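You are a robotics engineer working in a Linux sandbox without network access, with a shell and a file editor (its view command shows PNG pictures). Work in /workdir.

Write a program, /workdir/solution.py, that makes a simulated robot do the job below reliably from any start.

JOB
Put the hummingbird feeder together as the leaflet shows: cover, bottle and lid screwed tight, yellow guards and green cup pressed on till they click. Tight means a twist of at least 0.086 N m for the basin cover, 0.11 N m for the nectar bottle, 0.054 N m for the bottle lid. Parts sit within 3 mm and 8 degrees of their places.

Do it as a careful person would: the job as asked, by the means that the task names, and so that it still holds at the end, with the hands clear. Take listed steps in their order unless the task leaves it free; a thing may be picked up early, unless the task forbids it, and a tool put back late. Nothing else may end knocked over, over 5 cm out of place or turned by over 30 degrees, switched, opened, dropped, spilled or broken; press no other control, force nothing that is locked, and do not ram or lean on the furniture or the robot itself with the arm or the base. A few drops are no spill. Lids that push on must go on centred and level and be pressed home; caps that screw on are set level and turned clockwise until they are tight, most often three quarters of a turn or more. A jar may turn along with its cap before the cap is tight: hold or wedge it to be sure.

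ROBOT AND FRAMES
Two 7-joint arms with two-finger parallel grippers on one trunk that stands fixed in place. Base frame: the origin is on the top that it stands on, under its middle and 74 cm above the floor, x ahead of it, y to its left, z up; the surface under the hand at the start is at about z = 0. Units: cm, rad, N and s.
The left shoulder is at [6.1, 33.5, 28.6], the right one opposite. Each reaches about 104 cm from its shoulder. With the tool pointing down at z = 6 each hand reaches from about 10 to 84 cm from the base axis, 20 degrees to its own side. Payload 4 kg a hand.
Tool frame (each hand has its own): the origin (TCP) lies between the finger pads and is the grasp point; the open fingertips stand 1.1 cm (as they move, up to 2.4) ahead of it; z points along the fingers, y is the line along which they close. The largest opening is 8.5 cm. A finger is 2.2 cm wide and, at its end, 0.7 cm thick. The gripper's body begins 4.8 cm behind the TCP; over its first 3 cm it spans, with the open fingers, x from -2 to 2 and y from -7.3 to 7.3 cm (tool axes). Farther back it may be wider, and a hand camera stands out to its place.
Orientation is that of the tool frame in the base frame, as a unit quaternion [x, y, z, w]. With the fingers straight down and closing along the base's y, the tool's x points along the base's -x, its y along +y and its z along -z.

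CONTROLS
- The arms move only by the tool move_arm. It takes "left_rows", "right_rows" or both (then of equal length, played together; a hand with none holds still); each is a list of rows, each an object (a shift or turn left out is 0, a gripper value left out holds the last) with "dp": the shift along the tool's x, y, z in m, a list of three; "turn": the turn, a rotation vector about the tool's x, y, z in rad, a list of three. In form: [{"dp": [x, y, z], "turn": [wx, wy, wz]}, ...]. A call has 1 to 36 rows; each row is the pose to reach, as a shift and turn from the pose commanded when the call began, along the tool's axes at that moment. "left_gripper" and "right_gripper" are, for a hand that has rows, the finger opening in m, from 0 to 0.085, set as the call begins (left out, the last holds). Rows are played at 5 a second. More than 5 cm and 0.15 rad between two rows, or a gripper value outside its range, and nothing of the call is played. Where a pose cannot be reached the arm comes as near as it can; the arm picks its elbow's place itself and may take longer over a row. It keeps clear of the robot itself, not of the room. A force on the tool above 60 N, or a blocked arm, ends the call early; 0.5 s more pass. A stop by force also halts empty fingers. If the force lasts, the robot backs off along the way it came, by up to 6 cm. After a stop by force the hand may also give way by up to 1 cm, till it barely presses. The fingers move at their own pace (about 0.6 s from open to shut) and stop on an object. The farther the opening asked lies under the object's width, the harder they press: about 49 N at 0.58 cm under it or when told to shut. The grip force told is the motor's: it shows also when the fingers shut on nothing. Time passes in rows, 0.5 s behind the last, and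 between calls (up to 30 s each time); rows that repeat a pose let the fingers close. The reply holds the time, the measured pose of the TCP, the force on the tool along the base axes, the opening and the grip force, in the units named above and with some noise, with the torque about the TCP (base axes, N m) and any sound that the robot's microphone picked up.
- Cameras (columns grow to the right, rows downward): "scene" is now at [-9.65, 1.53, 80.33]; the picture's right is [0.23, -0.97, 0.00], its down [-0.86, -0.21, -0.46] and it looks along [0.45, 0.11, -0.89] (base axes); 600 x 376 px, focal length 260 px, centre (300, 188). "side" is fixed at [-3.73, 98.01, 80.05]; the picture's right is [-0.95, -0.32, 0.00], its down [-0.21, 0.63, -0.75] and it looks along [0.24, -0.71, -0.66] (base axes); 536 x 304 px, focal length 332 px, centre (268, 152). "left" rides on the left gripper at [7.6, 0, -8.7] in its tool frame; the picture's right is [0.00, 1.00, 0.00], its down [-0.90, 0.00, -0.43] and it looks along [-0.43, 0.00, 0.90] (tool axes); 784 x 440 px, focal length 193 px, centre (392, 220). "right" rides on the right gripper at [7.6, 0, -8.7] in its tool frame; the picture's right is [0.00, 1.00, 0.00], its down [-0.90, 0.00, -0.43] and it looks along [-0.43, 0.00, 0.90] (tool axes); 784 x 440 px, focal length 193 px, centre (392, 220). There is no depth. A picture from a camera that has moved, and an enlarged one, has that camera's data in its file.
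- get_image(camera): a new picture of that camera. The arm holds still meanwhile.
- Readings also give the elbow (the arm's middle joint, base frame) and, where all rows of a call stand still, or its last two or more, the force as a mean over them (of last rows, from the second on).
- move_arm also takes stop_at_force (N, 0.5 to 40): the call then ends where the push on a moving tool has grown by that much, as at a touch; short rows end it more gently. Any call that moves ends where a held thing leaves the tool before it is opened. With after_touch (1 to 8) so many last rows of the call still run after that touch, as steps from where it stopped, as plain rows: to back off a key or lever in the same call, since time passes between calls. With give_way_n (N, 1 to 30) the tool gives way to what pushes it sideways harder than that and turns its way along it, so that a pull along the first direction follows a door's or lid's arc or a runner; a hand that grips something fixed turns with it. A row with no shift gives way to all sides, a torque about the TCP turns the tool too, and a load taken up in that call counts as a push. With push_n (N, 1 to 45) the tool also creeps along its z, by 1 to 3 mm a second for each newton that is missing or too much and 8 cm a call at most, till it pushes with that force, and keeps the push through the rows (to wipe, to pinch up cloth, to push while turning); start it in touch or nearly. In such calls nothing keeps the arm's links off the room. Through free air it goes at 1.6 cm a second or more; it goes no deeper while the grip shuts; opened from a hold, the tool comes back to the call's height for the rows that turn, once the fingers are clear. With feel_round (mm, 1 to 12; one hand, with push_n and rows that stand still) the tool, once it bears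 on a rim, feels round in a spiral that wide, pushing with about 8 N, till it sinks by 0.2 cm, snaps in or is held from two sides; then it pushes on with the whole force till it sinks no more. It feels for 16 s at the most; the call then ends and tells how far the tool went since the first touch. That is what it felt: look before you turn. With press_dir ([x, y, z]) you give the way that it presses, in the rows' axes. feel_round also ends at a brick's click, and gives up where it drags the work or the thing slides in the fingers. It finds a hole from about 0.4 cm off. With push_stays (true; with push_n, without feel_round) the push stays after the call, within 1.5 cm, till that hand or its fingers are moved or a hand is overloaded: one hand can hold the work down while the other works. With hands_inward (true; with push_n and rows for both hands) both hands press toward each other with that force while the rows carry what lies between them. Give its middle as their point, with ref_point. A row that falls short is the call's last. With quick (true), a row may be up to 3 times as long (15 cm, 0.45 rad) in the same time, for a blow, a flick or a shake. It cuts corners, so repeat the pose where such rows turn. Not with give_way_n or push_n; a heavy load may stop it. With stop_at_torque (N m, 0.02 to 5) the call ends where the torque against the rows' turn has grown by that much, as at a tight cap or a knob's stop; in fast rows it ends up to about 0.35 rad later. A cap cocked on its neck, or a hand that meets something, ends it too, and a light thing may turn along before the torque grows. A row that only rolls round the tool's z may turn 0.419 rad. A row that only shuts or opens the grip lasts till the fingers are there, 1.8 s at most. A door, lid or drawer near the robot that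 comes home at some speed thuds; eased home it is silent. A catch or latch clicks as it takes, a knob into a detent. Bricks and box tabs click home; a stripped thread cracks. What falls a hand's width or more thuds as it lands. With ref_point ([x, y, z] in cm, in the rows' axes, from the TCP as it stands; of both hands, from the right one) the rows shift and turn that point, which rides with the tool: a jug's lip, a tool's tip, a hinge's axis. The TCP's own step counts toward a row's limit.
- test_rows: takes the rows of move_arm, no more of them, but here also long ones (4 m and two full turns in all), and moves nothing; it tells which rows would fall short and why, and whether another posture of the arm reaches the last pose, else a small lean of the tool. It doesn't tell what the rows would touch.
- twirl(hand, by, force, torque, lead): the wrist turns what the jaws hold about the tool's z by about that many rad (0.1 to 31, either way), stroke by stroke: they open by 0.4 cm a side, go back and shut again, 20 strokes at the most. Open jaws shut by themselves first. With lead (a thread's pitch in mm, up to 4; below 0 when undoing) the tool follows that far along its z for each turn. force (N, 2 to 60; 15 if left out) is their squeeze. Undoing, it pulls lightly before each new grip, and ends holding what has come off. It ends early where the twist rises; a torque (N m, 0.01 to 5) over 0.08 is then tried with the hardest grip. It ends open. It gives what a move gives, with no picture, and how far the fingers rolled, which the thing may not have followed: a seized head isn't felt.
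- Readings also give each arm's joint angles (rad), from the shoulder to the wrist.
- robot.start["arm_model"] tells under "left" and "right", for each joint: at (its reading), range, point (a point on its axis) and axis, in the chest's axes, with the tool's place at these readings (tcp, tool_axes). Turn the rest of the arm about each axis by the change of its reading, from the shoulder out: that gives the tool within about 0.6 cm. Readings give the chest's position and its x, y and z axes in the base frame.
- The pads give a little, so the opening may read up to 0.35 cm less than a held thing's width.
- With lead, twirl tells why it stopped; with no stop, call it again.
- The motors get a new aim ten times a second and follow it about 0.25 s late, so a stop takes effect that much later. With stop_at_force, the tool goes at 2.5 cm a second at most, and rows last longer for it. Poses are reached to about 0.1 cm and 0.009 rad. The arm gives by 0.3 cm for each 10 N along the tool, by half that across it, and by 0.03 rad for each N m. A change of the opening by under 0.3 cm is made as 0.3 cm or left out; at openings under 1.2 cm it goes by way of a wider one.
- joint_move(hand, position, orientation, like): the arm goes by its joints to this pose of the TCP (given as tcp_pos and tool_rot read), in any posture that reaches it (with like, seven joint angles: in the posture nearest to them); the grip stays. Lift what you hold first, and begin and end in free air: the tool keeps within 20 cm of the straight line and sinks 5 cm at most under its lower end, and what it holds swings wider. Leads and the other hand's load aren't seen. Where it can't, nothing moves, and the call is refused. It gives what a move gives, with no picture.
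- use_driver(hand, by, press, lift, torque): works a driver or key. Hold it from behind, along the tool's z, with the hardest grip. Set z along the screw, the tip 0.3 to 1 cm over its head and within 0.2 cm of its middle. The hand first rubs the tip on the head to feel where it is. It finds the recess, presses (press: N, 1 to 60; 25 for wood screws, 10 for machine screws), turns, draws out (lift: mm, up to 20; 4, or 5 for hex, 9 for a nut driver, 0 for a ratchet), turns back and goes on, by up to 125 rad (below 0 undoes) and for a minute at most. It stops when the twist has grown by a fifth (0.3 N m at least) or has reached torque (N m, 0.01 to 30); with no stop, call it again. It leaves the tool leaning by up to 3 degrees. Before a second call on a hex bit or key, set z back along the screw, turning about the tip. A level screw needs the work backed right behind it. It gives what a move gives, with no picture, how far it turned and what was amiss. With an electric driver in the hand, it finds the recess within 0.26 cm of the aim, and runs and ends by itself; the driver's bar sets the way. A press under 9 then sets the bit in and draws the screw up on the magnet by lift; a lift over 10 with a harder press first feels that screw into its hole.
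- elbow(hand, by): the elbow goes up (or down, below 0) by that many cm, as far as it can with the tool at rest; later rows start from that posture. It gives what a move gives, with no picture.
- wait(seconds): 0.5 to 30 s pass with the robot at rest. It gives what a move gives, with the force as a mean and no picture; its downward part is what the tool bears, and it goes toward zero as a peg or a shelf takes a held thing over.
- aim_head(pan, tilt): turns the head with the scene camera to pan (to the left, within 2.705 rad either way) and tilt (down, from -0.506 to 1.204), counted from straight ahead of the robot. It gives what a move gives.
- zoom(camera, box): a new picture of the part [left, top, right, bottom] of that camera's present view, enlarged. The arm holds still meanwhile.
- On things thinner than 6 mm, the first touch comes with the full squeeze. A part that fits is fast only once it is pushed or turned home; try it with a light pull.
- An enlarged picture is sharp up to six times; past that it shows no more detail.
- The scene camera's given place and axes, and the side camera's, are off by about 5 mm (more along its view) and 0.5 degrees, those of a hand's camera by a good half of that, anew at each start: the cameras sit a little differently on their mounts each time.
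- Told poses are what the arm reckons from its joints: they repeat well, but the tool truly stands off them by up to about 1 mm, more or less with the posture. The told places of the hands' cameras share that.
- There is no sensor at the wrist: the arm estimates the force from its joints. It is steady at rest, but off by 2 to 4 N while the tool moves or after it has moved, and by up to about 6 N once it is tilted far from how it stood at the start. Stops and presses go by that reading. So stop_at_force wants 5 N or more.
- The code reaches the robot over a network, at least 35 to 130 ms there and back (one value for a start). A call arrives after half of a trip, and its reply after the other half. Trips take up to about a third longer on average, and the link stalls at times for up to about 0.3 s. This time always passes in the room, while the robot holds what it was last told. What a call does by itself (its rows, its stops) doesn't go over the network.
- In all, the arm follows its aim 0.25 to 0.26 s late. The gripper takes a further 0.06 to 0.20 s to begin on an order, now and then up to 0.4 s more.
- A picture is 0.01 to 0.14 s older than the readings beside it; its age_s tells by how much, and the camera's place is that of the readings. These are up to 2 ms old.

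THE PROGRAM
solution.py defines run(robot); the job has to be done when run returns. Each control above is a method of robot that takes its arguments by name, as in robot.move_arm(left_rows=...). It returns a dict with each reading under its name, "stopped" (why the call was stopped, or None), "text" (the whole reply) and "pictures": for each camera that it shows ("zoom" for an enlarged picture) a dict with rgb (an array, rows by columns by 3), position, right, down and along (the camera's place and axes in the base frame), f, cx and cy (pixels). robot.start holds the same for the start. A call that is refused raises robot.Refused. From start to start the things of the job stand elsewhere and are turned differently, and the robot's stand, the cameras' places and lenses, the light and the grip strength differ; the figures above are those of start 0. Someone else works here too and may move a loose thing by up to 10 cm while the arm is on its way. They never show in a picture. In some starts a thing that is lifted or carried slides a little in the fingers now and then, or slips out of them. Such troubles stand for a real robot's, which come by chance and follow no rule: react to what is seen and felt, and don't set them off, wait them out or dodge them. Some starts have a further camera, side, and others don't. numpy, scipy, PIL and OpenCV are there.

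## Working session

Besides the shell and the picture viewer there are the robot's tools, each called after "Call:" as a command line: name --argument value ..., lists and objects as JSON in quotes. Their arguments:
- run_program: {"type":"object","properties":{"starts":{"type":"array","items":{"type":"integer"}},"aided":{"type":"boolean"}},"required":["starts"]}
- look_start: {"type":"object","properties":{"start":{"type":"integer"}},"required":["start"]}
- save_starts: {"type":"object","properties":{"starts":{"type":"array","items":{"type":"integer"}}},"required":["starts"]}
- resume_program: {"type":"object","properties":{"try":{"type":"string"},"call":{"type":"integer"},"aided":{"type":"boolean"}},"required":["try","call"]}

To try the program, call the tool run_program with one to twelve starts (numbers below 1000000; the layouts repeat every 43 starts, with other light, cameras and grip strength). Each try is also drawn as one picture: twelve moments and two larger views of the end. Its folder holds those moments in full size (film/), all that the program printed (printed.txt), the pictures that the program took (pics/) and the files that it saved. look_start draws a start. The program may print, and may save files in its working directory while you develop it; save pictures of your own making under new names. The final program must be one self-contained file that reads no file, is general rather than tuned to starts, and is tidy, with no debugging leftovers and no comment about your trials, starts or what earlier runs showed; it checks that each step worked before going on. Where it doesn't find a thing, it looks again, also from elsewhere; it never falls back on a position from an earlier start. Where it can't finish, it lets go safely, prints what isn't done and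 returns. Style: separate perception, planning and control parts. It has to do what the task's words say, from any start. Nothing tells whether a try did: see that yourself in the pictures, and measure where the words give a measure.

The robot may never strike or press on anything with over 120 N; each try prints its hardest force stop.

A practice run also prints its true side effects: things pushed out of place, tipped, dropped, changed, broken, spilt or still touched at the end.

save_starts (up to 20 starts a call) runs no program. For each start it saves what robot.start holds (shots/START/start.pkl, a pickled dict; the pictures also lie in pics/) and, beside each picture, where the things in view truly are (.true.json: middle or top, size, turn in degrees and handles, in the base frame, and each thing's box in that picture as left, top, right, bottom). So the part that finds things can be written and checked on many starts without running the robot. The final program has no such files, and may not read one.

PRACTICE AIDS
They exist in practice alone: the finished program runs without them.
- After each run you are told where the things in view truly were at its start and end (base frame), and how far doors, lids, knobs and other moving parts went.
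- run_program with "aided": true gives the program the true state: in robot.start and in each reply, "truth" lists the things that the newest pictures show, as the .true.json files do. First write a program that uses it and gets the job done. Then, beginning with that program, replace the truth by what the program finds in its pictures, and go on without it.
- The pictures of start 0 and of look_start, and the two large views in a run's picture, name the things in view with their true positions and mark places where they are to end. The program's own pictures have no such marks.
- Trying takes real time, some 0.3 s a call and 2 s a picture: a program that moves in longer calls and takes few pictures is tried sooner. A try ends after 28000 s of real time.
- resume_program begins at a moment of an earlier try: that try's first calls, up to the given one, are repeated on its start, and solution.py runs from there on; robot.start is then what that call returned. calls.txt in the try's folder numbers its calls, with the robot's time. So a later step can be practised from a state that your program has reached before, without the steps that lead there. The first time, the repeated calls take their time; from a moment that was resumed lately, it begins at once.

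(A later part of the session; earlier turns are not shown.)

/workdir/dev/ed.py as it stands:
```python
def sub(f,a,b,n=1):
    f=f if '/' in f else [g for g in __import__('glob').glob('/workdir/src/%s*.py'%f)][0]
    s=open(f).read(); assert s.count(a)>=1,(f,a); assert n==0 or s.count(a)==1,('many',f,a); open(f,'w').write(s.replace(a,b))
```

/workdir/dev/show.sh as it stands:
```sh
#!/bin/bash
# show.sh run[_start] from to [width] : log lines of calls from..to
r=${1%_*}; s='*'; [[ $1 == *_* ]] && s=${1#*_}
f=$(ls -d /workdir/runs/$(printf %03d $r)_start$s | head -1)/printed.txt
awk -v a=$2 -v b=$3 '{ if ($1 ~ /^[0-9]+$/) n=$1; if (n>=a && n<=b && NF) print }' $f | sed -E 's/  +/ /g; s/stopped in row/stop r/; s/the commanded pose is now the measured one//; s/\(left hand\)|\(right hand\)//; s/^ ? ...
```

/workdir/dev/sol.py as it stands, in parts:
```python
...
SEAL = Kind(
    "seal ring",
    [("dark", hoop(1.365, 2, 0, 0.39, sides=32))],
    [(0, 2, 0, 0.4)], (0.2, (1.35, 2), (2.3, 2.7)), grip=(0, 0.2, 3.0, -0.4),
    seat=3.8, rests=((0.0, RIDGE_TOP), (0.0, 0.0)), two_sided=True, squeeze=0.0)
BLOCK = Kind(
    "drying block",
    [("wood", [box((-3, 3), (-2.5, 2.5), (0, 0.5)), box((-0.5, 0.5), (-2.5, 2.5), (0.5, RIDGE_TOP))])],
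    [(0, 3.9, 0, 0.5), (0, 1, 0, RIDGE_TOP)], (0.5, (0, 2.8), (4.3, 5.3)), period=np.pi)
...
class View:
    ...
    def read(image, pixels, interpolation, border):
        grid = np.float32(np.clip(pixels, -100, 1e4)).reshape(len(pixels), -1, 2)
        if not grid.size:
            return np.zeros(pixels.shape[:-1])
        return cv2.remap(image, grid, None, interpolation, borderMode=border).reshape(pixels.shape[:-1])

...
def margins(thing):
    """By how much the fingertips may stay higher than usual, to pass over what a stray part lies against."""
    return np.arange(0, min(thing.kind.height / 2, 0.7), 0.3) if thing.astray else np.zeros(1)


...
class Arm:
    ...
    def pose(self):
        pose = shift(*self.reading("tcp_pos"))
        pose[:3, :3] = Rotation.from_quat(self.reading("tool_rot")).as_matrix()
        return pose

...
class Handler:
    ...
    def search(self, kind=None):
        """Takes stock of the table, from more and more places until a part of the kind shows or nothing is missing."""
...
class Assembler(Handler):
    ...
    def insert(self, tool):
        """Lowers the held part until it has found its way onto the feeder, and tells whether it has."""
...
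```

```bash
cd /workdir && cat > dev/s_seal.py <<'E'
import glob,re,sys
for f in sorted(glob.glob('runs/0[5-9]*/printed.txt')):
    L=[l for l in open(f).read().split('\n')]
    for i,l in enumerate(L):
        m=re.search(r'> close_on ring .* z([-\d.]+) y\S+ t([\d.]+)',l)
        if m and any("'gripper': 0.03" in x for x in L[i:i+6]) and abs(float(m[1])-1.3)>0.1:
            j=[k for k in range(i,i+7) if "'gripper': 0.03" in L[k]][0]
            g=lambda x:(lambda q:'z%s F%s w%s g%s'%(q[1],q[2],q[3],q[4]) if q else '-')(re.search(r', ([-\d.]+)\] F \[.*, ([-\d.]+)\] Tz \S+ w (\S+) g (\S+)',x))
            nxt=[x for x in L[j:j+30] if 'TROUBLE' in x or '> insert' in x or '> sight_f' in x][:1]
            print(f[5:16],l.split()[0],'z',m[1],'t',m[2],'|',g(L[j-1]),'|',g(L[j]),'|',g(L[j+1]),'|',' '.join(nxt[0].split()[2:9])[:40] if nxt else '')
E
python3 dev/s_seal.py
```

```text
056_start34 438 z 4.96 t 21.9 | z6.8 F0.0 w4.88 g0.1 | z6.8 F0.5 w4.0 g37.7 | z6.79 F0.0 w4.88 g0.1 | !! TROUBLE close_on the fingers missed t
056_start34 454 z 4.96 t 19.2 | z6.81 F-0.2 w4.88 g0.1 | z6.82 F0.0 w3.95 g46.7 | z6.82 F-0.1 w4.92 g0.0 | !! TROUBLE close_on the fingers missed t
056_start34 470 z 4.96 t 21.1 | z6.81 F-0.2 w4.92 g0.1 | z6.83 F-1.4 w3.95 g46.4 | z6.83 F-1.5 w4.95 g0.1 | !! TROUBLE close_on the fingers missed t
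056_start34 486 z 4.97 t 21.8 | z6.78 F-0.5 w4.95 g0.0 | z6.79 F-1.5 w4.0 g45.7 | z6.78 F-1.5 w4.95 g0.1 | !! TROUBLE close_on the fingers missed t
056_start34 502 z 4.97 t 23.1 | z6.79 F-0.2 w4.95 g0.1 | z6.8 F-0.8 w4.0 g46.4 | z6.8 F-0.7 w4.95 g0.0 | !! TROUBLE close_on the fingers missed t
056_start34 518 z 5.04 t 22.0 | z6.84 F-1.1 w4.95 g0.0 | z6.86 F-1.2 w4.0 g46.2 | z6.86 F-1.2 w4.95 g0.1 | !! TROUBLE close_on the fingers missed t
056_start34 534 z 5.02 t 21.9 | z6.77 F-0.6 w4.95 g0.0 | z6.76 F-0.4 w4.0 g45.9 | z6.76 F-0.4 w4.95 g0.0 | !! TROUBLE close_on the fingers missed t
056_start34 550 z 4.96 t 23.2 | z6.78 F-0.6 w4.95 g0.1 | z6.83 F-1.1 w3.95 g46.4 | z6.82 F-1.2 w4.92 g0.0 | !! TROUBLE close_on the fingers missed t
056_start34 566 z 5.04 t 23.5 | z6.84 F0.6 w4.92 g0.0 | z6.88 F0.6 w3.95 g45.7 | z6.87 F0.3 w4.92 g0.1 | !! TROUBLE close_on the fingers missed t
057_start5/ 158 z 1.17 t 19.4 | z3.05 F0.7 w4.92 g0.0 | z3.21 F3.2 w3.15 g1.8 | z9.83 F0.4 w3.12 g0.0 | !! TROUBLE close_on the seal ring slippe
057_start5/ 176 z 0.92 t 18.1 | z2.84 F1.8 w4.92 g0.5 | z3.0 F4.7 w3.21 g2.7 | z9.58 F-0.6 w3.15 g1.2 | > sight_feeder
057_start5/ 263 z 5.09 t 32.8 | z6.69 F1.7 w4.95 g0.1 | z6.69 F0.8 w3.87 g49.6 | z6.69 F0.9 w4.95 g0.1 | !! TROUBLE close_on the fingers missed t
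057_start5/ 283 z 5.02 t 33.7 | z6.62 F0.9 w4.95 g0.0 | z6.61 F1.2 w3.96 g49.8 | z6.6 F1.4 w4.92 g0.0 | !! TROUBLE close_on the fingers missed t
057_start5/ 301 z 5.13 t 36.8 | z6.72 F0.3 w4.92 g0.0 | z6.72 F-0.1 w3.96 g49.9 | z6.71 F0.0 w4.92 g0.0 | !! TROUBLE close_on the fingers missed t
057_start5/ 319 z 5.09 t 37.7 | z6.7 F-0.6 w4.92 g0.0 | z6.72 F-0.5 w3.96 g50.4 | z6.72 F-0.8 w4.92 g0.1 | !! TROUBLE close_on the fingers missed t
057_start5/ 337 z 5.05 t 37.3 | z6.62 F0.8 w4.92 g0.0 | z6.63 F0.3 w3.99 g50.0 | z6.63 F0.4 w4.95 g0.0 | !! TROUBLE close_on the fingers missed t
057_start5/ 355 z 5.09 t 37.6 | z6.67 F0.8 w4.95 g0.0 | z6.68 F1.1 w3.87 g49.5 | z6.68 F1.0 w4.95 g0.0 | !! TROUBLE close_on the fingers missed t
057_start5/ 373 z 5.05 t 37.3 | z6.64 F0.3 w4.95 g0.0 | z6.63 F0.1 w3.84 g49.7 | z6.64 F0.0 w4.95 g0.0 | !! TROUBLE close_on the fingers missed t
057_start5/ 390 z 5.07 t 35.2 | z6.65 F1.7 w4.92 g0.0 | z6.62 F0.9 w3.87 g49.8 | z6.62 F1.1 w4.95 g0.0 | !! TROUBLE close_on the fingers missed t
058_start5/ 161 z 4.99 t 24.3 | z6.82 F-0.6 w4.92 g0.0 | z6.85 F1.4 w3.96 g50.2 | z6.85 F0.2 w4.95 g0.1 | !! TROUBLE close_on the fingers missed t
058_start5/ 177 z 5.01 t 29.6 | z6.61 F0.6 w4.95 g0.1 | z6.66 F1.0 w3.99 g49.9 | z6.65 F0.6 w4.95 g0.1 | !! TROUBLE close_on the fingers missed t
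058_start5/ 193 z 5.02 t 30.5 | z6.72 F-0.7 w4.95 g0.1 | z6.72 F-1.0 w3.99 g50.1 | z6.71 F-0.9 w4.95 g0.0 | !! TROUBLE close_on the fingers missed t
059_start5/ 119 z 4.65 t 24.1 | z6.45 F-0.6 w4.92 g0.6 | z6.43 F-1.7 w3.24 g2.7 | z13.55 F-2.0 w3.12 g0.1 | !! TROUBLE close_on the seal ring slippe
059_start5/ 197 z 3.93 t 0.0 | z5.91 F1.3 w4.95 g0.5 | z6.16 F2.4 w3.21 g1.7 | z11.62 F-1.9 w3.15 g0.0 | !! TROUBLE close_on the seal ring slippe
059_start5/ 215 z 3.86 t 0.0 | z5.94 F1.1 w4.95 g0.0 | z6.15 F4.0 w3.12 g1.7 | z11.58 F-1.1 w3.12 g1.5 | > sight_feeder
065_start19 1329 z 5.15 t 40.7 | z6.65 F2.1 w4.96 g0.2 | z6.7 F0.4 w3.96 g46.8 | z6.7 F0.7 w4.91 g0.1 | !! TROUBLE close_on the fingers missed t
065_start19 1345 z 4.98 t 38.7 | z6.55 F2.3 w4.91 g0.0 | z6.57 F1.8 w3.96 g38.5 | z6.57 F1.5 w4.91 g0.1 | !! TROUBLE close_on the fingers missed t
065_start19 1363 z 4.43 t 12.3 | z6.37 F0.0 w4.91 g0.1 | z6.35 F0.3 w3.88 g47.0 | z6.35 F0.6 w4.96 g0.1 | !! TROUBLE close_on the fingers missed t
065_start19 1379 z 4.42 t 18.1 | z6.29 F0.3 w4.96 g0.1 | z6.38 F3.4 w3.84 g38.7 | z6.26 F0.3 w4.88 g0.1 | !! TROUBLE close_on the fingers missed t
065_start19 1395 z 4.43 t 17.9 | z6.3 F-0.9 w4.88 g0.1 | z6.36 F0.6 w3.88 g47.4 | z6.36 F0.1 w4.96 g0.0 | !! TROUBLE close_on the fingers missed t
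065_start19 1411 z 4.48 t 18.4 | z6.47 F4.6 w4.96 g0.4 | z6.56 F4.7 w3.93 g47.1 | z6.55 F0.7 w4.88 g0.0 | !! TROUBLE close_on the fingers missed t
065_start19 1427 z 4.49 t 16.5 | z6.49 F2.7 w4.88 g0.0 | z6.54 F4.3 w3.93 g40.4 | z6.54 F0.6 w4.91 g0.1 | !! TROUBLE close_on the fingers missed t
065_start19 1443 z 4.44 t 16.9 | z6.33 F1.1 w4.91 g0.1 | z6.5 F3.4 w3.88 g46.5 | z6.33 F-0.3 w4.85 g0.0 | !! TROUBLE close_on the fingers missed t
065_start19 1459 z 4.38 t 17.1 | z6.6 F3.5 w4.88 g0.8 | z6.49 F2.9 w4.0 g43.2 | z6.37 F0.5 w4.85 g0.0 | !! TROUBLE close_on the fingers missed t
066_start15 2031 z 0.27 t 10.6 | z2.48 F1.7 w4.93 g0.0 | z2.63 F4.8 w2.88 g2.8 | z8.2 F0.0 w3.13 g0.0 | !! TROUBLE close_on the seal ring slippe
066_start15 2050 z 0.00 t 0.0 | z2.53 F2.8 w4.93 g0.2 | z2.76 F7.9 w3.1 g2.1 | z8.11 F0.2 w3.02 g0.0 | !! TROUBLE close_on the seal ring slippe
066_start15 2069 z 0.00 t 0.0 | z2.53 F5.2 w4.97 g0.7 | z2.77 F3.2 w2.99 g0.0 | z2.76 F1.5 w4.9 g0.1 | !! TROUBLE close_on the fingers missed t
066_start15 2085 z 0.00 t 0.0 | z2.52 F4.1 w4.9 g0.6 | z2.74 F9.0 w3.02 g2.0 | z8.12 F1.2 w2.99 g0.0 | !! TROUBLE close_on the seal ring slippe
066_start15 2104 z 0.00 t 0.0 | z2.53 F5.5 w4.93 g0.6 | z2.75 F8.4 w3.02 g1.5 | z8.08 F0.2 w2.99 g0.0 | !! TROUBLE close_on the seal ring slippe
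066_start15 2123 z 0.00 t 0.0 | z2.51 F4.3 w4.93 g0.5 | z2.69 F7.8 w3.02 g1.4 | z8.19 F1.5 w3.02 g0.0 | !! TROUBLE close_on the seal ring slippe
066_start15 2142 z 0.00 t 0.0 | z2.39 F1.8 w4.93 g0.1 | z2.67 F6.7 w3.02 g0.3 | z2.67 F0.9 w4.93 g0.0 | !! TROUBLE close_on the fingers missed t
066_start15 2158 z 0.00 t 0.0 | z2.52 F4.5 w4.93 g0.4 | z2.74 F7.7 w3.1 g1.8 | z8.07 F0.9 w3.02 g0.0 | !! TROUBLE close_on the seal ring slippe
066_start15 2177 z 0.00 t 0.0 | z2.53 F4.1 w4.93 g0.0 | z2.75 F7.3 w3.1 g1.5 | z8.15 F0.9 w3.02 g0.0 | !! TROUBLE close_on the seal ring slippe
066_start26 643 z 0.00 t 0.0 | z2.42 F1.0 w4.92 g0.1 | z2.74 F6.9 w3.05 g0.8 | z8.12 F1.1 w3.05 g0.1 | !! TROUBLE close_on the seal ring slippe
066_start26 664 z 0.00 t 0.0 | z2.4 F2.5 w4.92 g0.0 | z2.4 F2.5 w2.83 g2.4 | z8.41 F-1.0 w2.83 g1.6 | > sight_feeder
066_start40 450 z 0.44 t 14.9 | z2.52 F1.1 w4.88 g0.0 | z2.62 F2.1 w3.04 g1.3 | z8.4 F-0.7 w3.0 g0.0 | !! TROUBLE close_on the seal ring slippe
066_start40 472 z 0.42 t 12.5 | z2.6 F1.9 w4.92 g0.1 | z2.83 F3.5 w2.92 g2.4 | z6.26 F-1.6 w2.84 g0.0 | !! TROUBLE close_on what the left hand
066_start40 494 z 0.63 t 29.2 | z2.76 F-0.1 w4.96 g0.0 | z2.95 F3.7 w3.12 g2.1 | z9.62 F-0.3 w3.08 g1.6 | 
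066_start40 509 z 0.00 t 0.0 | z2.39 F-1.0 w4.88 g0.0 | z2.72 F4.2 w3.0 g0.1 | z2.73 F-1.1 w4.88 g0.1 | !! TROUBLE close_on the fingers missed t
066_start40 527 z 0.00 t 0.0 | z2.44 F-0.5 w4.88 g0.0 | z2.76 F2.4 w3.0 g0.1 | z2.64 F-1.3 w4.88 g0.0 | !! TROUBLE close_on the fingers missed t
066_start40 545 z 0.00 t 0.0 | z2.36 F0.5 w4.88 g0.0 | z2.37 F0.8 w3.04 g1.1 | z8.44 F-0.5 w3.04 g1.3 | > sight_feeder
```

```bash
cd /workdir && python3 - <<'E'
import sys; sys.path.insert(0,'dev')
from ed import sub
sub('45','''    floors = max(floor, 0.05 - pose[2, 3]) + margins(thing)
''','''    # The fingertips would ride up on the thin seal unless they bear on the table as they shut.
    floors = max(floor, (-0.2 if kind is SEAL else 0.05) - pose[2, 3]) + margins(thing)
''')
sub('45','(centres[..., 2] - radii > -0.15)','(centres[..., 2] - radii > -0.3)')
sub('45','''            near &= ~(is_front & (thing is target or target is not None and {thing.kind, target.kind} == {SEAL, BLOCK}))
''','''            near &= ~(is_front & (thing is target))
''')
E
dev/show.sh 66_31 531 606 150 | grep -v -E " J \[|empty_hand|> confirm|find_feeder" | cut -c1-170
```

```text
531 . l 5r [24.47,-12.25,8.13] F [0.0,0.1,-2.4] Tz 0.14 w 5.93 g 42.1 
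531 > line_up
533 . l 2r {gripper: 0.0673} [44.96,3.17,22.28] F [-0.3,-1.8,-0.3] Tz 0.1 w 6.81 g 0.0 heard: thud
533 DROP bottle lid
533 !! TROUBLE line_up forced
534 . l 2r {gripper: 0.0733} [44.96,3.17,22.26] F [-0.1,-1.7,-0.2] Tz 0.11 w 7.33 g 0.1 
535 . l 3r [44.93,3.19,25.29] F [0.6,-0.4,-1.9] Tz 0.11 w 7.33 g 0.1 
535 > track_down lid [44.98 3.18] z20.16 y-135 t0.3 s1.30 TRUE [44.6,2.8] y-130.0 t49 z[1.8,8.3]
536 . l 1r [44.92,3.05,26.69] F [0.5,-2.0,-0.1] Tz 0.07 w 7.33 g 0.1 
537 < track_feeder True cover [49.98 6.24] z2.58 y-51 t0.0 s1.80 TRUE [50.2,6.1] y99.0 t0 z[2.6,5.5] best 0.81 
541 < likely_spots [[45.1,3.3,5.1],[38.1,-8.9,0.3],[49.9,-1.1,2.3]] 
545 < examine lid [44.92 2.92] z5.03 y-135 t123.8 s0.45 TRUE [44.6,2.8] y-130.0 t49 z[1.8,8.3] 
549 < examine lid [38.22 -8.6 ] z-0.54 y60 t16.3 s0.01 TRUE [44.6,2.8] y-130.0 t49 z[1.8,8.3] 
553 < examine lid [49.73 -0.22] z4.50 y-90 t121.4 s0.47 TRUE [44.6,2.8] y-130.0 t49 z[1.8,8.3] 
553 < track_down None lid [49.73 -0.22] z4.50 y-90 t121.4 s1.30 TRUE [44.6,2.8] y-130.0 t49 z[1.8,8.3] (2.4s cpu)
553 > mount bottle lid
553 > fetch lid [49.73 -0.22] z4.50 y-90 t121.4 s1.30 TRUE [44.6,2.8] y-130.0 t49 z[1.8,8.3]
553 < next_move Move(right c3.8 lean135 goal [32.8 14. 3. ]) (8.0s cpu)
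555 . r 5r {gripper: 0.0733} [32.77,-7.86,76.05] F [0.7,-0.2,-0.7] Tz -0.25 w 7.36 g 0.1 
557 < lies_as_thought False 
557 > track_down lid [49.73 -0.22] z4.50 y-90 t121.4 s1.30 TRUE [44.6,2.8] y-130.0 t49 z[1.8,8.3]
560 < track_feeder True cover [50.17 6.1 ] z2.58 y-51 t0.0 s1.80 TRUE [50.2,6.1] y99.0 t0 z[2.6,5.5] best 0.82 
564 < likely_spots [[56.5,8.1,3.1],[38.0,-8.6,0.3],[46.9,-0.4,2.7],[44.7,3.3,5.9]] 
569 < examine lid [56.38 8.62] z2.96 y96 t77.1 s0.07 TRUE [44.6,2.8] y-130.0 t49 z[1.8,8.3] 
575 < examine lid [38.35 -8.43] z0.69 y-89 t132.0 s0.00 TRUE [44.6,2.8] y-130.0 t49 z[1.8,8.3] 
580 < examine lid [47.69 -0.39] z2.63 y162 t90.0 s0.42 TRUE [44.6,2.8] y-130.0 t49 z[1.8,8.3] 
584 < examine lid [44.83 3.01] z4.92 y-135 t122.2 s0.67 TRUE [44.6,2.8] y-130.0 t49 z[1.8,8.3] 
584 < track_down None lid [44.83 3.01] z4.92 y-135 t122.2 s1.30 TRUE [44.6,2.8] y-130.0 t49 z[1.8,8.3] (2.6s cpu)
584 < next_move Move(left c4.4 lean135 goal [31.4 2.96 3. ]) (5.0s cpu)
588 < lies_as_thought False 
588 > track_down lid [44.83 3.01] z4.92 y-135 t122.2 s1.30 TRUE [44.6,2.8] y-130.0 t49 z[1.8,8.3]
592 < track_feeder True cover [50.24 6.19] z2.58 y-51 t0.0 s1.80 TRUE [50.2,6.1] y99.0 t0 z[2.6,5.5] best 0.71 
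596 < likely_spots [[45.7,2.0,3.1],[38.3,-8.7,0.3]] 
601 < examine lid [45.37 2.59] z4.97 y-152 t129.0 s0.39 TRUE [44.6,2.8] y-130.0 t49 z[1.8,8.3] 
605 < examine lid [38.14 -8.2 ] z-0.31 y60 t21.4 s0.01 TRUE [44.6,2.8] y-130.0 t49 z[1.8,8.3] 
605 !! TROUBLE track_down the bottle lid is not where it was
605 > mount bottle lid
605 > search bottle lid
```

```bash
cd /workdir && wc -l src/*.py && ls && ls dev && cat dev/build.sh
```

```text
    95 src/10_geometry.py
   290 src/20_parts.py
   450 src/30_vision.py
   280 src/35_scene.py
    97 src/40_kin.py
   557 src/45_planner.py
   235 src/50_control.py
   317 src/55_handler.py
   282 src/60_job.py
  2603 total
__pycache__
dev
pics
runs
shots
solution.py
src
start0
view
_resume.py
bak
build.sh
bundle.py
e_body.py
e_drop.py
e_kin.py
e_pos.py
e_seal.py
e_slip.py
e_survey.py
e_top.py
e_top2.py
ed.py
last.sh
layouts.py
log.py
mkresume.py
montage.py
off.py
per.py
pic.py
replay.py
res.sh
s_seal.py
show.sh
sol.py
t_bottle.py
t_cover.py
t_cover2.py
t_detect.py
t_guard.py
t_held.py
t_heldg.py
t_heldlog.py
t_leaf.py
t_moat.py
t_pan.py
t_plan.py
t_route.py
t_spots.py
t_stray.py
t_survey.py
t_table.py
t_yaw.py
v.py
x_base.py
#!/bin/bash
cd /workdir; cat src/*.py > solution.py; cp solution.py dev/sol.py
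if [ -n "$1" ]; then printf '\n\n' >> solution.py; cat "$@" >> solution.py; fi
python3 -m py_compile solution.py
```

```bash
cd /workdir && cat src/10*.py src/20*.py
```

```text
"""Assembles the hummingbird feeder in the order of its leaflet.

Units are cm, rad and N. A pose is a 4 x 4 matrix in the robot's base frame.
A part's own frame has its origin in the middle of its underside and z along its axis.
"""
from copy import copy
from dataclasses import dataclass
from itertools import product

import cv2
import numpy as np
from scipy.spatial.transform import Rotation

HANDS = ("left", "right")
UP = np.array([0.0, 0.0, 1.0])


# ======================================================================================
# Geometry
# ======================================================================================

def norm(v):
    return np.linalg.norm(v, axis=-1)


def unit(v):
    v = np.asarray(v, float)
    return v / np.maximum(norm(v)[..., None], 1e-12)


def wrap(angle, period=2 * np.pi):
    return (angle + period / 2) % period - period / 2


def heading(angle):
    return np.array([np.cos(angle), np.sin(angle), 0.0])


def azimuth(v):
    return np.arctan2(v[..., 1], v[..., 0])


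def shift(x=0.0, y=0.0, z=0.0):
    pose = np.eye(4)
    pose[:3, 3] = x, y, z
    return pose


def turn(x=0.0, y=0.0, z=0.0):
    """A pure rotation, given as a rotation vector."""
    pose = np.eye(4)
    pose[:3, :3] = Rotation.from_rotvec([x, y, z]).as_matrix()
    return pose


def inverse(pose):
    return np.linalg.inv(pose)


def apply(pose, points):
    """Points moved by a pose, or by each of a stack of poses."""
    return points @ np.swapaxes(pose[..., :3, :3], -1, -2) + pose[..., None, :3, 3]


def rotation_vector(pose):
    return Rotation.from_matrix(pose[..., :3, :3]).as_rotvec()


def tilt_of(pose):
    return np.arccos(np.clip(pose[2, 2], -1, 1))


def yaw_of(pose):
    return azimuth(pose[:3, 0])


def standing(place, yaw=0.0, z=0.0):
    return shift(place[0], place[1], z) @ turn(z=yaw)


def pointing_down(place, yaw, lean=0.0):
    """Tool pose with the camera's side toward yaw; a lean lays the wrist over toward that side."""
    return shift(*place) @ turn(z=yaw) @ turn(y=lean) @ turn(x=np.pi)


def level_grid(cells, middle):
    """A square grid of points round a middle, on its level."""
    return np.stack([*np.meshgrid(cells, cells), np.zeros((len(cells),) * 2)], -1) + middle


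def segment_distance(points, a, b):
    along = np.clip((points - a) @ (b - a) / max((b - a) @ (b - a), 1e-9), 0, 1)
    return norm(points - a - along[..., None] * (b - a))


# ======================================================================================
# What the parts and the gripper look like
# ======================================================================================

def lathe(*profile, at=(0.0, 0.0, 0.0), sides=64):
    """Corner points of a convex solid of revolution with the given (radius, height) profile."""
    around = np.array([heading(a) for a in np.arange(sides) * 2 * np.pi / sides])
    return np.vstack([radius * around + height * UP for radius, height in profile]) + at


def box(xs, ys, zs):
    return np.array([(x, y, z) for x in xs for y in ys for z in zs], float)


def repeated(piece, times):
    return [apply(turn(z=2 * np.pi * i / times), piece) for i in range(times)]


def hoop(inner, outer, bottom, top, sides=40):
    """A ring as convex segments."""
    return repeated(np.array([r * heading(a) + z * UP for r in (inner, outer) for z in (bottom, top)
                              for a in (0, 2 * np.pi / sides)]), sides)


@dataclass(eq=False)
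class Kind:
    """A kind of part.

    layers: (tone, convex pieces) whose outlines show in that tone of a picture.
    solids: (inner radius, outer radius, bottom, top) of rings that enclose it.
    blob: its most telling spot: (height on the axis, radii that have its colour, radii that lack it).
    grip: (radius, height, width, lowest fingertip height) of the place where it is held upright.
    seat: the height of its underside in the finished feeder.
    period: the turn after which it looks the same, 0 if it is round.
    rests: the (tilt, height of the origin) in which it may lie on the table.
    details: further layers that show only from close by.
    marks: those that tell which end is up.
    edgewise: the layers that it shows instead when it stands on edge.
    two_sided: whether it is the same upside down.
    squeeze: how far under its width the fingers are told to shut.
    """
    name: str
    layers: list
    solids: list
    blob: tuple
    grip: tuple = ()
    seat: float = 0.0
    period: float = 0.0
    rests: tuple = ((0.0, 0.0),)
    count: int = 1
    details: tuple = ()
    marks: tuple = ()
    edgewise: tuple = ()
    two_sided: bool = False
    squeeze: float = 0.9

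    @property
    def radius(self):
        return max(solid[1] for solid in self.solids)

    @property
    def height(self):
        return max(solid[3] for solid in self.solids)

    @property
    def colour(self):
        return next(tone for tone, _ in self.layers if tone != "pale")

    @property
    def on_side(self):
        """Its tilt and the height of its origin when it lies on its side."""
        return self.rests[0] if self.rests[0][0] else (np.pi / 2, self.radius)

    def looks(self, pose, details=True):
        """Its layers when it lies in a pose."""
        if self.edgewise and abs(pose[2, 2]) < 0.8:
            return list(self.edgewise)
        return [*self.layers, *self.details, *self.marks] if details else self.layers

    @property
    def pieces(self):
        return [piece for _, pieces in self.layers for piece in pieces]

    @property
    def hulls(self):
        """Convex pieces that enclose it."""
        return [piece for inner, outer, bottom, top in self.solids
                for piece in (hoop(inner, outer, bottom, top) if inner else [lathe((outer, bottom), (outer, top))])]

    @property
    def surface(self):
        """Points all over its outside."""
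        return np.vstack([lathe(*[(outer, z) for z in np.linspace(bottom, top, 2 + int((top - bottom) / 3))],
                                sides=6 + int(2 * outer)) for _, outer, bottom, top in self.solids])


def upside_down(kind):
    return shift(z=kind.height) @ turn(x=np.pi)


PORT_RADIUS, PORT_TIP, NECK_TIP, RIDGE_TOP = 4.4, 2.85, 2.9, 1.3
PORT = lathe((0.32, 1.2), (0.32, 2.68), (0.2, 2.82), at=(PORT_RADIUS, 0, 0), sides=16)

BASIN = Kind(
    "feeder basin",
    [("red", [lathe((4.2, 0), (5.6, 1.5), (5.6, 3.45)), lathe((6.2, 1.5), (6.2, 1.6))]),
     ("gleam", hoop(5.28, 5.6, 3.45, 3.45))],
    [(0, 6.2, 0, 1.6), (5.25, 5.6, 0, 3.45)], (1.7, (0, 5), (7, 8)), grip=(5.44, 2.75, 0.35, 1.9))
RING = Kind(
    "perch ring",
    [("red", hoop(8.1, 8.7, 0, 1) + hoop(5.7, 6.16, 0, 1)),
     ("red", repeated(box((6.2, 8.1), (-0.33, 0.33), (0.3, 0.7)), 4))],
    [(8.1, 8.7, 0, 1), (5.7, 6.2, 0, 1)], (0.5, (8, 8.8), (9.6, 10.6)), grip=(8.38, 0.6, 0.7, 0.15),
    seat=1.6, period=np.pi / 2, two_sided=True)
COVER = Kind(
    "basin cover",
    [("red", [lathe((6.15, 0), (6.15, 1.05), (6.05, 1.15))]), ("dark", [lathe((0.87, NECK_TIP))]),
     ("shade", repeated(PORT, 4))],
    [(0, 6.15, 0, 1.2), (0, 1.3, 0, NECK_TIP)], (0.7, (1.5, 5.5), (6.8, 7.8)), grip=(0, 2.2, 2.6, 1.45),
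    seat=2.58, period=np.pi / 2)
PETALS = [lathe((1.1, 0.75))] + repeated(lathe((0.52, 0.75), at=(0.96, 0, 0), sides=20), 6)
FLOWER = Kind(
    "port flower",
    [("white", PETALS)],
    [(0, 1.5, 0, 0.8)], (0.7, (0.5, 1.2), (1.9, 2.5)), grip=(0, 0.45, 2.72, 0.1),
    seat=3.8, period=np.pi / 3, count=4, details=(("dark", [lathe((0.375, 0.78), sides=24)]),), two_sided=True,
    edgewise=(("white", [np.vstack([piece, piece * (1, 1, 0)]) for piece in PETALS]),), squeeze=0.4)
GUARD = Kind(
    "bee guard",
    [("yellow", [lathe((0.745, 0), (0.745, 1.08), (0.7, 1.17), (0.53, 1.35), (0.15, 1.4), sides=32)])],
    [(0, 0.75, 0, 1.4)], (0.7, (0, 0.55), (1.3, 1.9)), grip=(0, 0.6, 1.48, 0.25), seat=4.6, count=4,
    marks=(("dark", [lathe((0.125, 1.4), sides=16)]), ("dark", [lathe((0.38, 0), sides=24)])), squeeze=0.4)
SEAL = Kind(
    "seal ring",
    [("dark", hoop(1.365, 2, 0, 0.39, sides=32))],
    [(0, 2, 0, 0.4)], (0.2, (1.35, 2), (2.3, 2.7)), grip=(0, 0.2, 3.0, -0.4),
    seat=3.8, rests=((0.0, RIDGE_TOP), (0.0, 0.0)), two_sided=True, squeeze=0.0)
BLOCK = Kind(
    "drying block",
    [("wood", [box((-3, 3), (-2.5, 2.5), (0, 0.5)), box((-0.5, 0.5), (-2.5, 2.5), (0.5, RIDGE_TOP))])],
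    [(0, 3.9, 0, 0.5), (0, 1, 0, RIDGE_TOP)], (0.5, (0, 2.8), (4.3, 5.3)), period=np.pi)
BOTTLE = Kind(
    "nectar bottle",
    [("pale", [lathe((1.9, 1.55), (2.62, 3.4), (2.62, 12.5))]), ("red", [lathe((1.97, 0), (1.97, 1.55))])],
    [(0, 2, 0, 1.5), (0, 2.6, 1.5, 12.5)], (0.8, (0, 1.9), (3, 3.8)), grip=(0, 11.5, 5.12, 10.2),
    seat=4.2, rests=((np.pi / 2, 2.6), (0.0, 0.0)), details=(("tint", [lathe((1.3, 1.55))]),))
LID = Kind(
    "bottle lid",
    [("red", [lathe((3, 0), (3, 1.16), (2.8, 1.27)), lathe((0.375, 1.4), (0.375, 2.4), sides=16)])],
    [(0, 3, 0, 1.4), (0, 0.4, 0, 2.4)], (0.7, (0, 2.5), (3.7, 4.5)), grip=(0, 0.8, 5.93, 0.2), seat=15.8)
MOAT = Kind(
    "ant moat",
    [("green", [lathe((1.68, 0), (1.68, 1)), lathe((2.06, 1), (2.06, 1.3), (2.5, 3.6)),
                lathe((0.4, 3.6), (0.4, 4.7), (0.2, 6.5), sides=12)])],
    [(0, 2.5, 0, 3.6), (0, 1, 0, 6.6)], (2.2, (0, 1.7), (3.6, 4.4)), grip=(0, 3.3, 4.97, 2.1),
    seat=17.2, rests=((np.radians(81), 1.88), (0.0, 0.0)), details=(("dark", [lathe((2.19, 3.6))]),))
HUB = lathe((6.16, 1.5), (6.16, 2.6))
RINGED_BASIN = Kind(
    "basin with ring",
    [("red", hoop(8.1, 8.7, RING.seat, RING.seat + 1) + [HUB, BASIN.pieces[0]]), BASIN.layers[1]],
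    BASIN.solids, (2.6, (0, 5.5), (10, 11)))
CLOSED_BASIN = Kind(
    "basin with cover",
    [("red", hoop(8.1, 8.7, RING.seat, RING.seat + 1) + [HUB, COVER.pieces[0] + COVER.seat * UP])],
    BASIN.solids, (3.2, (1.5, 5.5), (10, 11)))
BOTTLE_MOUTH = Kind("bottle's mouth", [("pale", [lathe((2.62, 12.5))])], BOTTLE.solids, ())
PEG = Kind("port", [], [(0, 0.32, 1.2, PORT_TIP)], ())
KINDS = (COVER, RING, BASIN, LID, BOTTLE, MOAT, BLOCK, SEAL, FLOWER, GUARD)

# The leaflet's frame lies in the middle of its foot line, with x toward its prop.
LEAFLET_HALF_WIDTH, LEAFLET_DEPTH = 21.0, 19.3
LEAFLET_RISE = np.array([13.4, 0.0, 26.5])
LEAFLET_FOOT = box((0, LEAFLET_DEPTH), (-LEAFLET_HALF_WIDTH, LEAFLET_HALF_WIDTH), (0,))
LEAFLET_FACE = np.vstack([LEAFLET_FOOT[:2], LEAFLET_FOOT[:2] + LEAFLET_RISE])
# The table's frame lies in its middle, with x toward the long edge behind the leaflet.
TABLE_HALVES = np.array([41.0, 68.0])


@dataclass(eq=False)
class Thing:
    """A part in the room. It counts as examined while it lies as it was seen from two sides."""
    kind: Kind
    pose: np.ndarray
    score: float = 1.0
    examined: bool = False

    @property
    def place(self):
        return self.pose[:3, 3]

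    @property
    def middle(self):
        return self.place + self.pose[:3, 2] * self.kind.height / 2

    @property
    def upright(self):
        return tilt_of(self.pose) < 0.3

    @property
    def astray(self):
        """Whether it lies otherwise than its kind rests on the table."""
        return all(abs(tilt_of(self.pose) - tilt) + abs(self.place[2] - height) > 0.02 for tilt, height in self.kind.rests)

    def come_to_rest(self):
        """Puts it flat on the table if that is where it nearly is."""
        if self.kind.two_sided and tilt_of(self.pose) > np.pi / 2:
            self.pose = self.pose @ upside_down(self.kind)
        ways = [*self.kind.rests, self.kind.on_side, (np.pi, self.kind.height)]
        tilt, height = min(ways, key=lambda way: abs(tilt_of(self.pose) - way[0]) + 0.1 * abs(self.place[2] - way[1]))
        off = tilt - tilt_of(self.pose)
        if abs(off) * max(self.kind.radius, self.kind.height / 2) < 0.33:
            across = heading(azimuth(self.pose[:3, 2]) + np.pi / 2)
            level = shift(*self.middle) @ turn(*off * across) @ shift(*-self.middle) @ self.pose
            self.pose = shift(z=(height - level[2, 3]) * (abs(height - level[2, 3]) < 0.35)) @ level

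    def move_to(self, pose):
        """Takes on a new pose, in that one of its equal-looking turns which is nearest to the old."""
        if self.upright and tilt_of(pose) < 0.3:
            change = wrap(yaw_of(pose) - yaw_of(self.pose))
            kept = wrap(change, self.kind.period) if self.kind.period else 0.0
            pose = pose @ turn(z=kept - change)
        self.pose = pose

    def distance(self, points):
        local = apply(inverse(self.pose), points)
        radius, height = norm(local[..., :2]), local[..., 2]
        gaps = []
        for inner, outer, bottom, top in self.kind.solids:
            across = np.maximum(radius - outer, inner - radius if inner else -np.inf)
            along = np.maximum(bottom - height, height - top)
            gaps.append(np.hypot(np.maximum(across, 0), np.maximum(along, 0))
                        + np.minimum(np.maximum(across, along), 0))
        return np.min(gaps, axis=0)

    def floor_distance(self, places):
        """The distance from its footprint, seen from above."""
        inset = self.pose[:3, 2] * min(self.kind.radius, self.kind.height / 2) * 0.6
        ends = self.place + inset, self.place + self.pose[:3, 2] * self.kind.height - inset
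        return segment_distance(places[..., :2], ends[0][:2], ends[1][:2]) - self.kind.radius


PAD_HALF_WIDTH = 1.1
FULL_OPENING = 8.5


def tip_reach(opening):
    """How far the fingertips stand ahead of the TCP; the fingers swing on 5.715 cm links."""
    return 2.44 - 5.715 + np.sqrt(5.715 ** 2 - (opening / 2 - 0.55) ** 2)


def pad_linings(opening):
    """The dark rubber on the two pads, in the tool frame."""
    tip = tip_reach(opening)
    edge = [(PAD_HALF_WIDTH - 0.5 + 0.5 * np.cos(a), tip - 0.5 + 0.5 * np.sin(a)) for a in np.linspace(0, np.pi / 2, 5)]
    return repeated(np.array([(side * x, opening / 2 + y, z) for x, z in edge + [(PAD_HALF_WIDTH, tip - 3.75)]
                              for side in (-1, 1) for y in (0.03, 0.17)]), 2)


def gripper_pieces(opening):
    """All of the gripper that its own camera sees, in the tool frame."""
    tip, half, across = tip_reach(opening), opening / 2, (-PAD_HALF_WIDTH, PAD_HALF_WIDTH)
    pad = box(across, (half, half + 0.76), (tip - 3.75, tip))
    back = box(across, (half + 0.7, half + 1.35), (tip - 3.9, tip - 0.6))
    links = np.vstack([box((-1.5, 1.5), (half, half + 3.4), (tip - 3.8, tip - 5)), box((-2, 2), (0.6, 7.2), (-9.3,))])
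    return repeated(pad, 2) + repeated(back, 2) + repeated(links, 2) + [box((-2, 2), (-3.2, 3.2), (-9.3, -4.9))]


def capsule_piece(a, b, radius):
    ball = lathe(*[(radius * np.cos(up), radius * np.sin(up)) for up in np.radians([-80, -40, 0, 40, 80])], sides=10)
    return np.vstack([ball + a, ball + b])


def finger_spheres(opening):
    """Rows of (x, y, z, radius) in the tool frame that cover the two fingers."""
    tip, half = tip_reach(opening), opening / 2
    one = [(x, half + 0.36, tip - 0.36, 0.36) for x in (-0.74, 0, 0.74)]
    one += [(x, half + 0.68, tip - back, 0.68) for x in (-0.45, 0.45) for back in (1.2, 2.3, 3.4)]
    return np.vstack([one, np.multiply(one, (1, -1, 1, 1))])


def hand_spheres(opening):
    """Rows of (x, y, z, radius) in the tool frame that cover the gripper's body, camera and wrist."""
    tip, half = tip_reach(opening), opening / 2
    one = [(0, half + 1.9, tip - 5.4, 1.5), (0, 4.2 + half / 2.6, tip - 7.6, 1.7), (0, 5.4, tip - 9.8, 1.8),
           (0, 1.8, -7.4, 2.6), (6, 3, -15.3, 2.6)]
    middle = [(0, 0, -11.8, 4.1), (8, 0, -10.1, 2.2), (5, 0, -12, 1.5), (-4.4, 0, -10.3, 2.3),
              (0, 0, -17, 4.8), (0, 0, -23, 4.8)]
    return np.vstack([one, np.multiply(one, (1, -1, 1, 1)), middle])
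```

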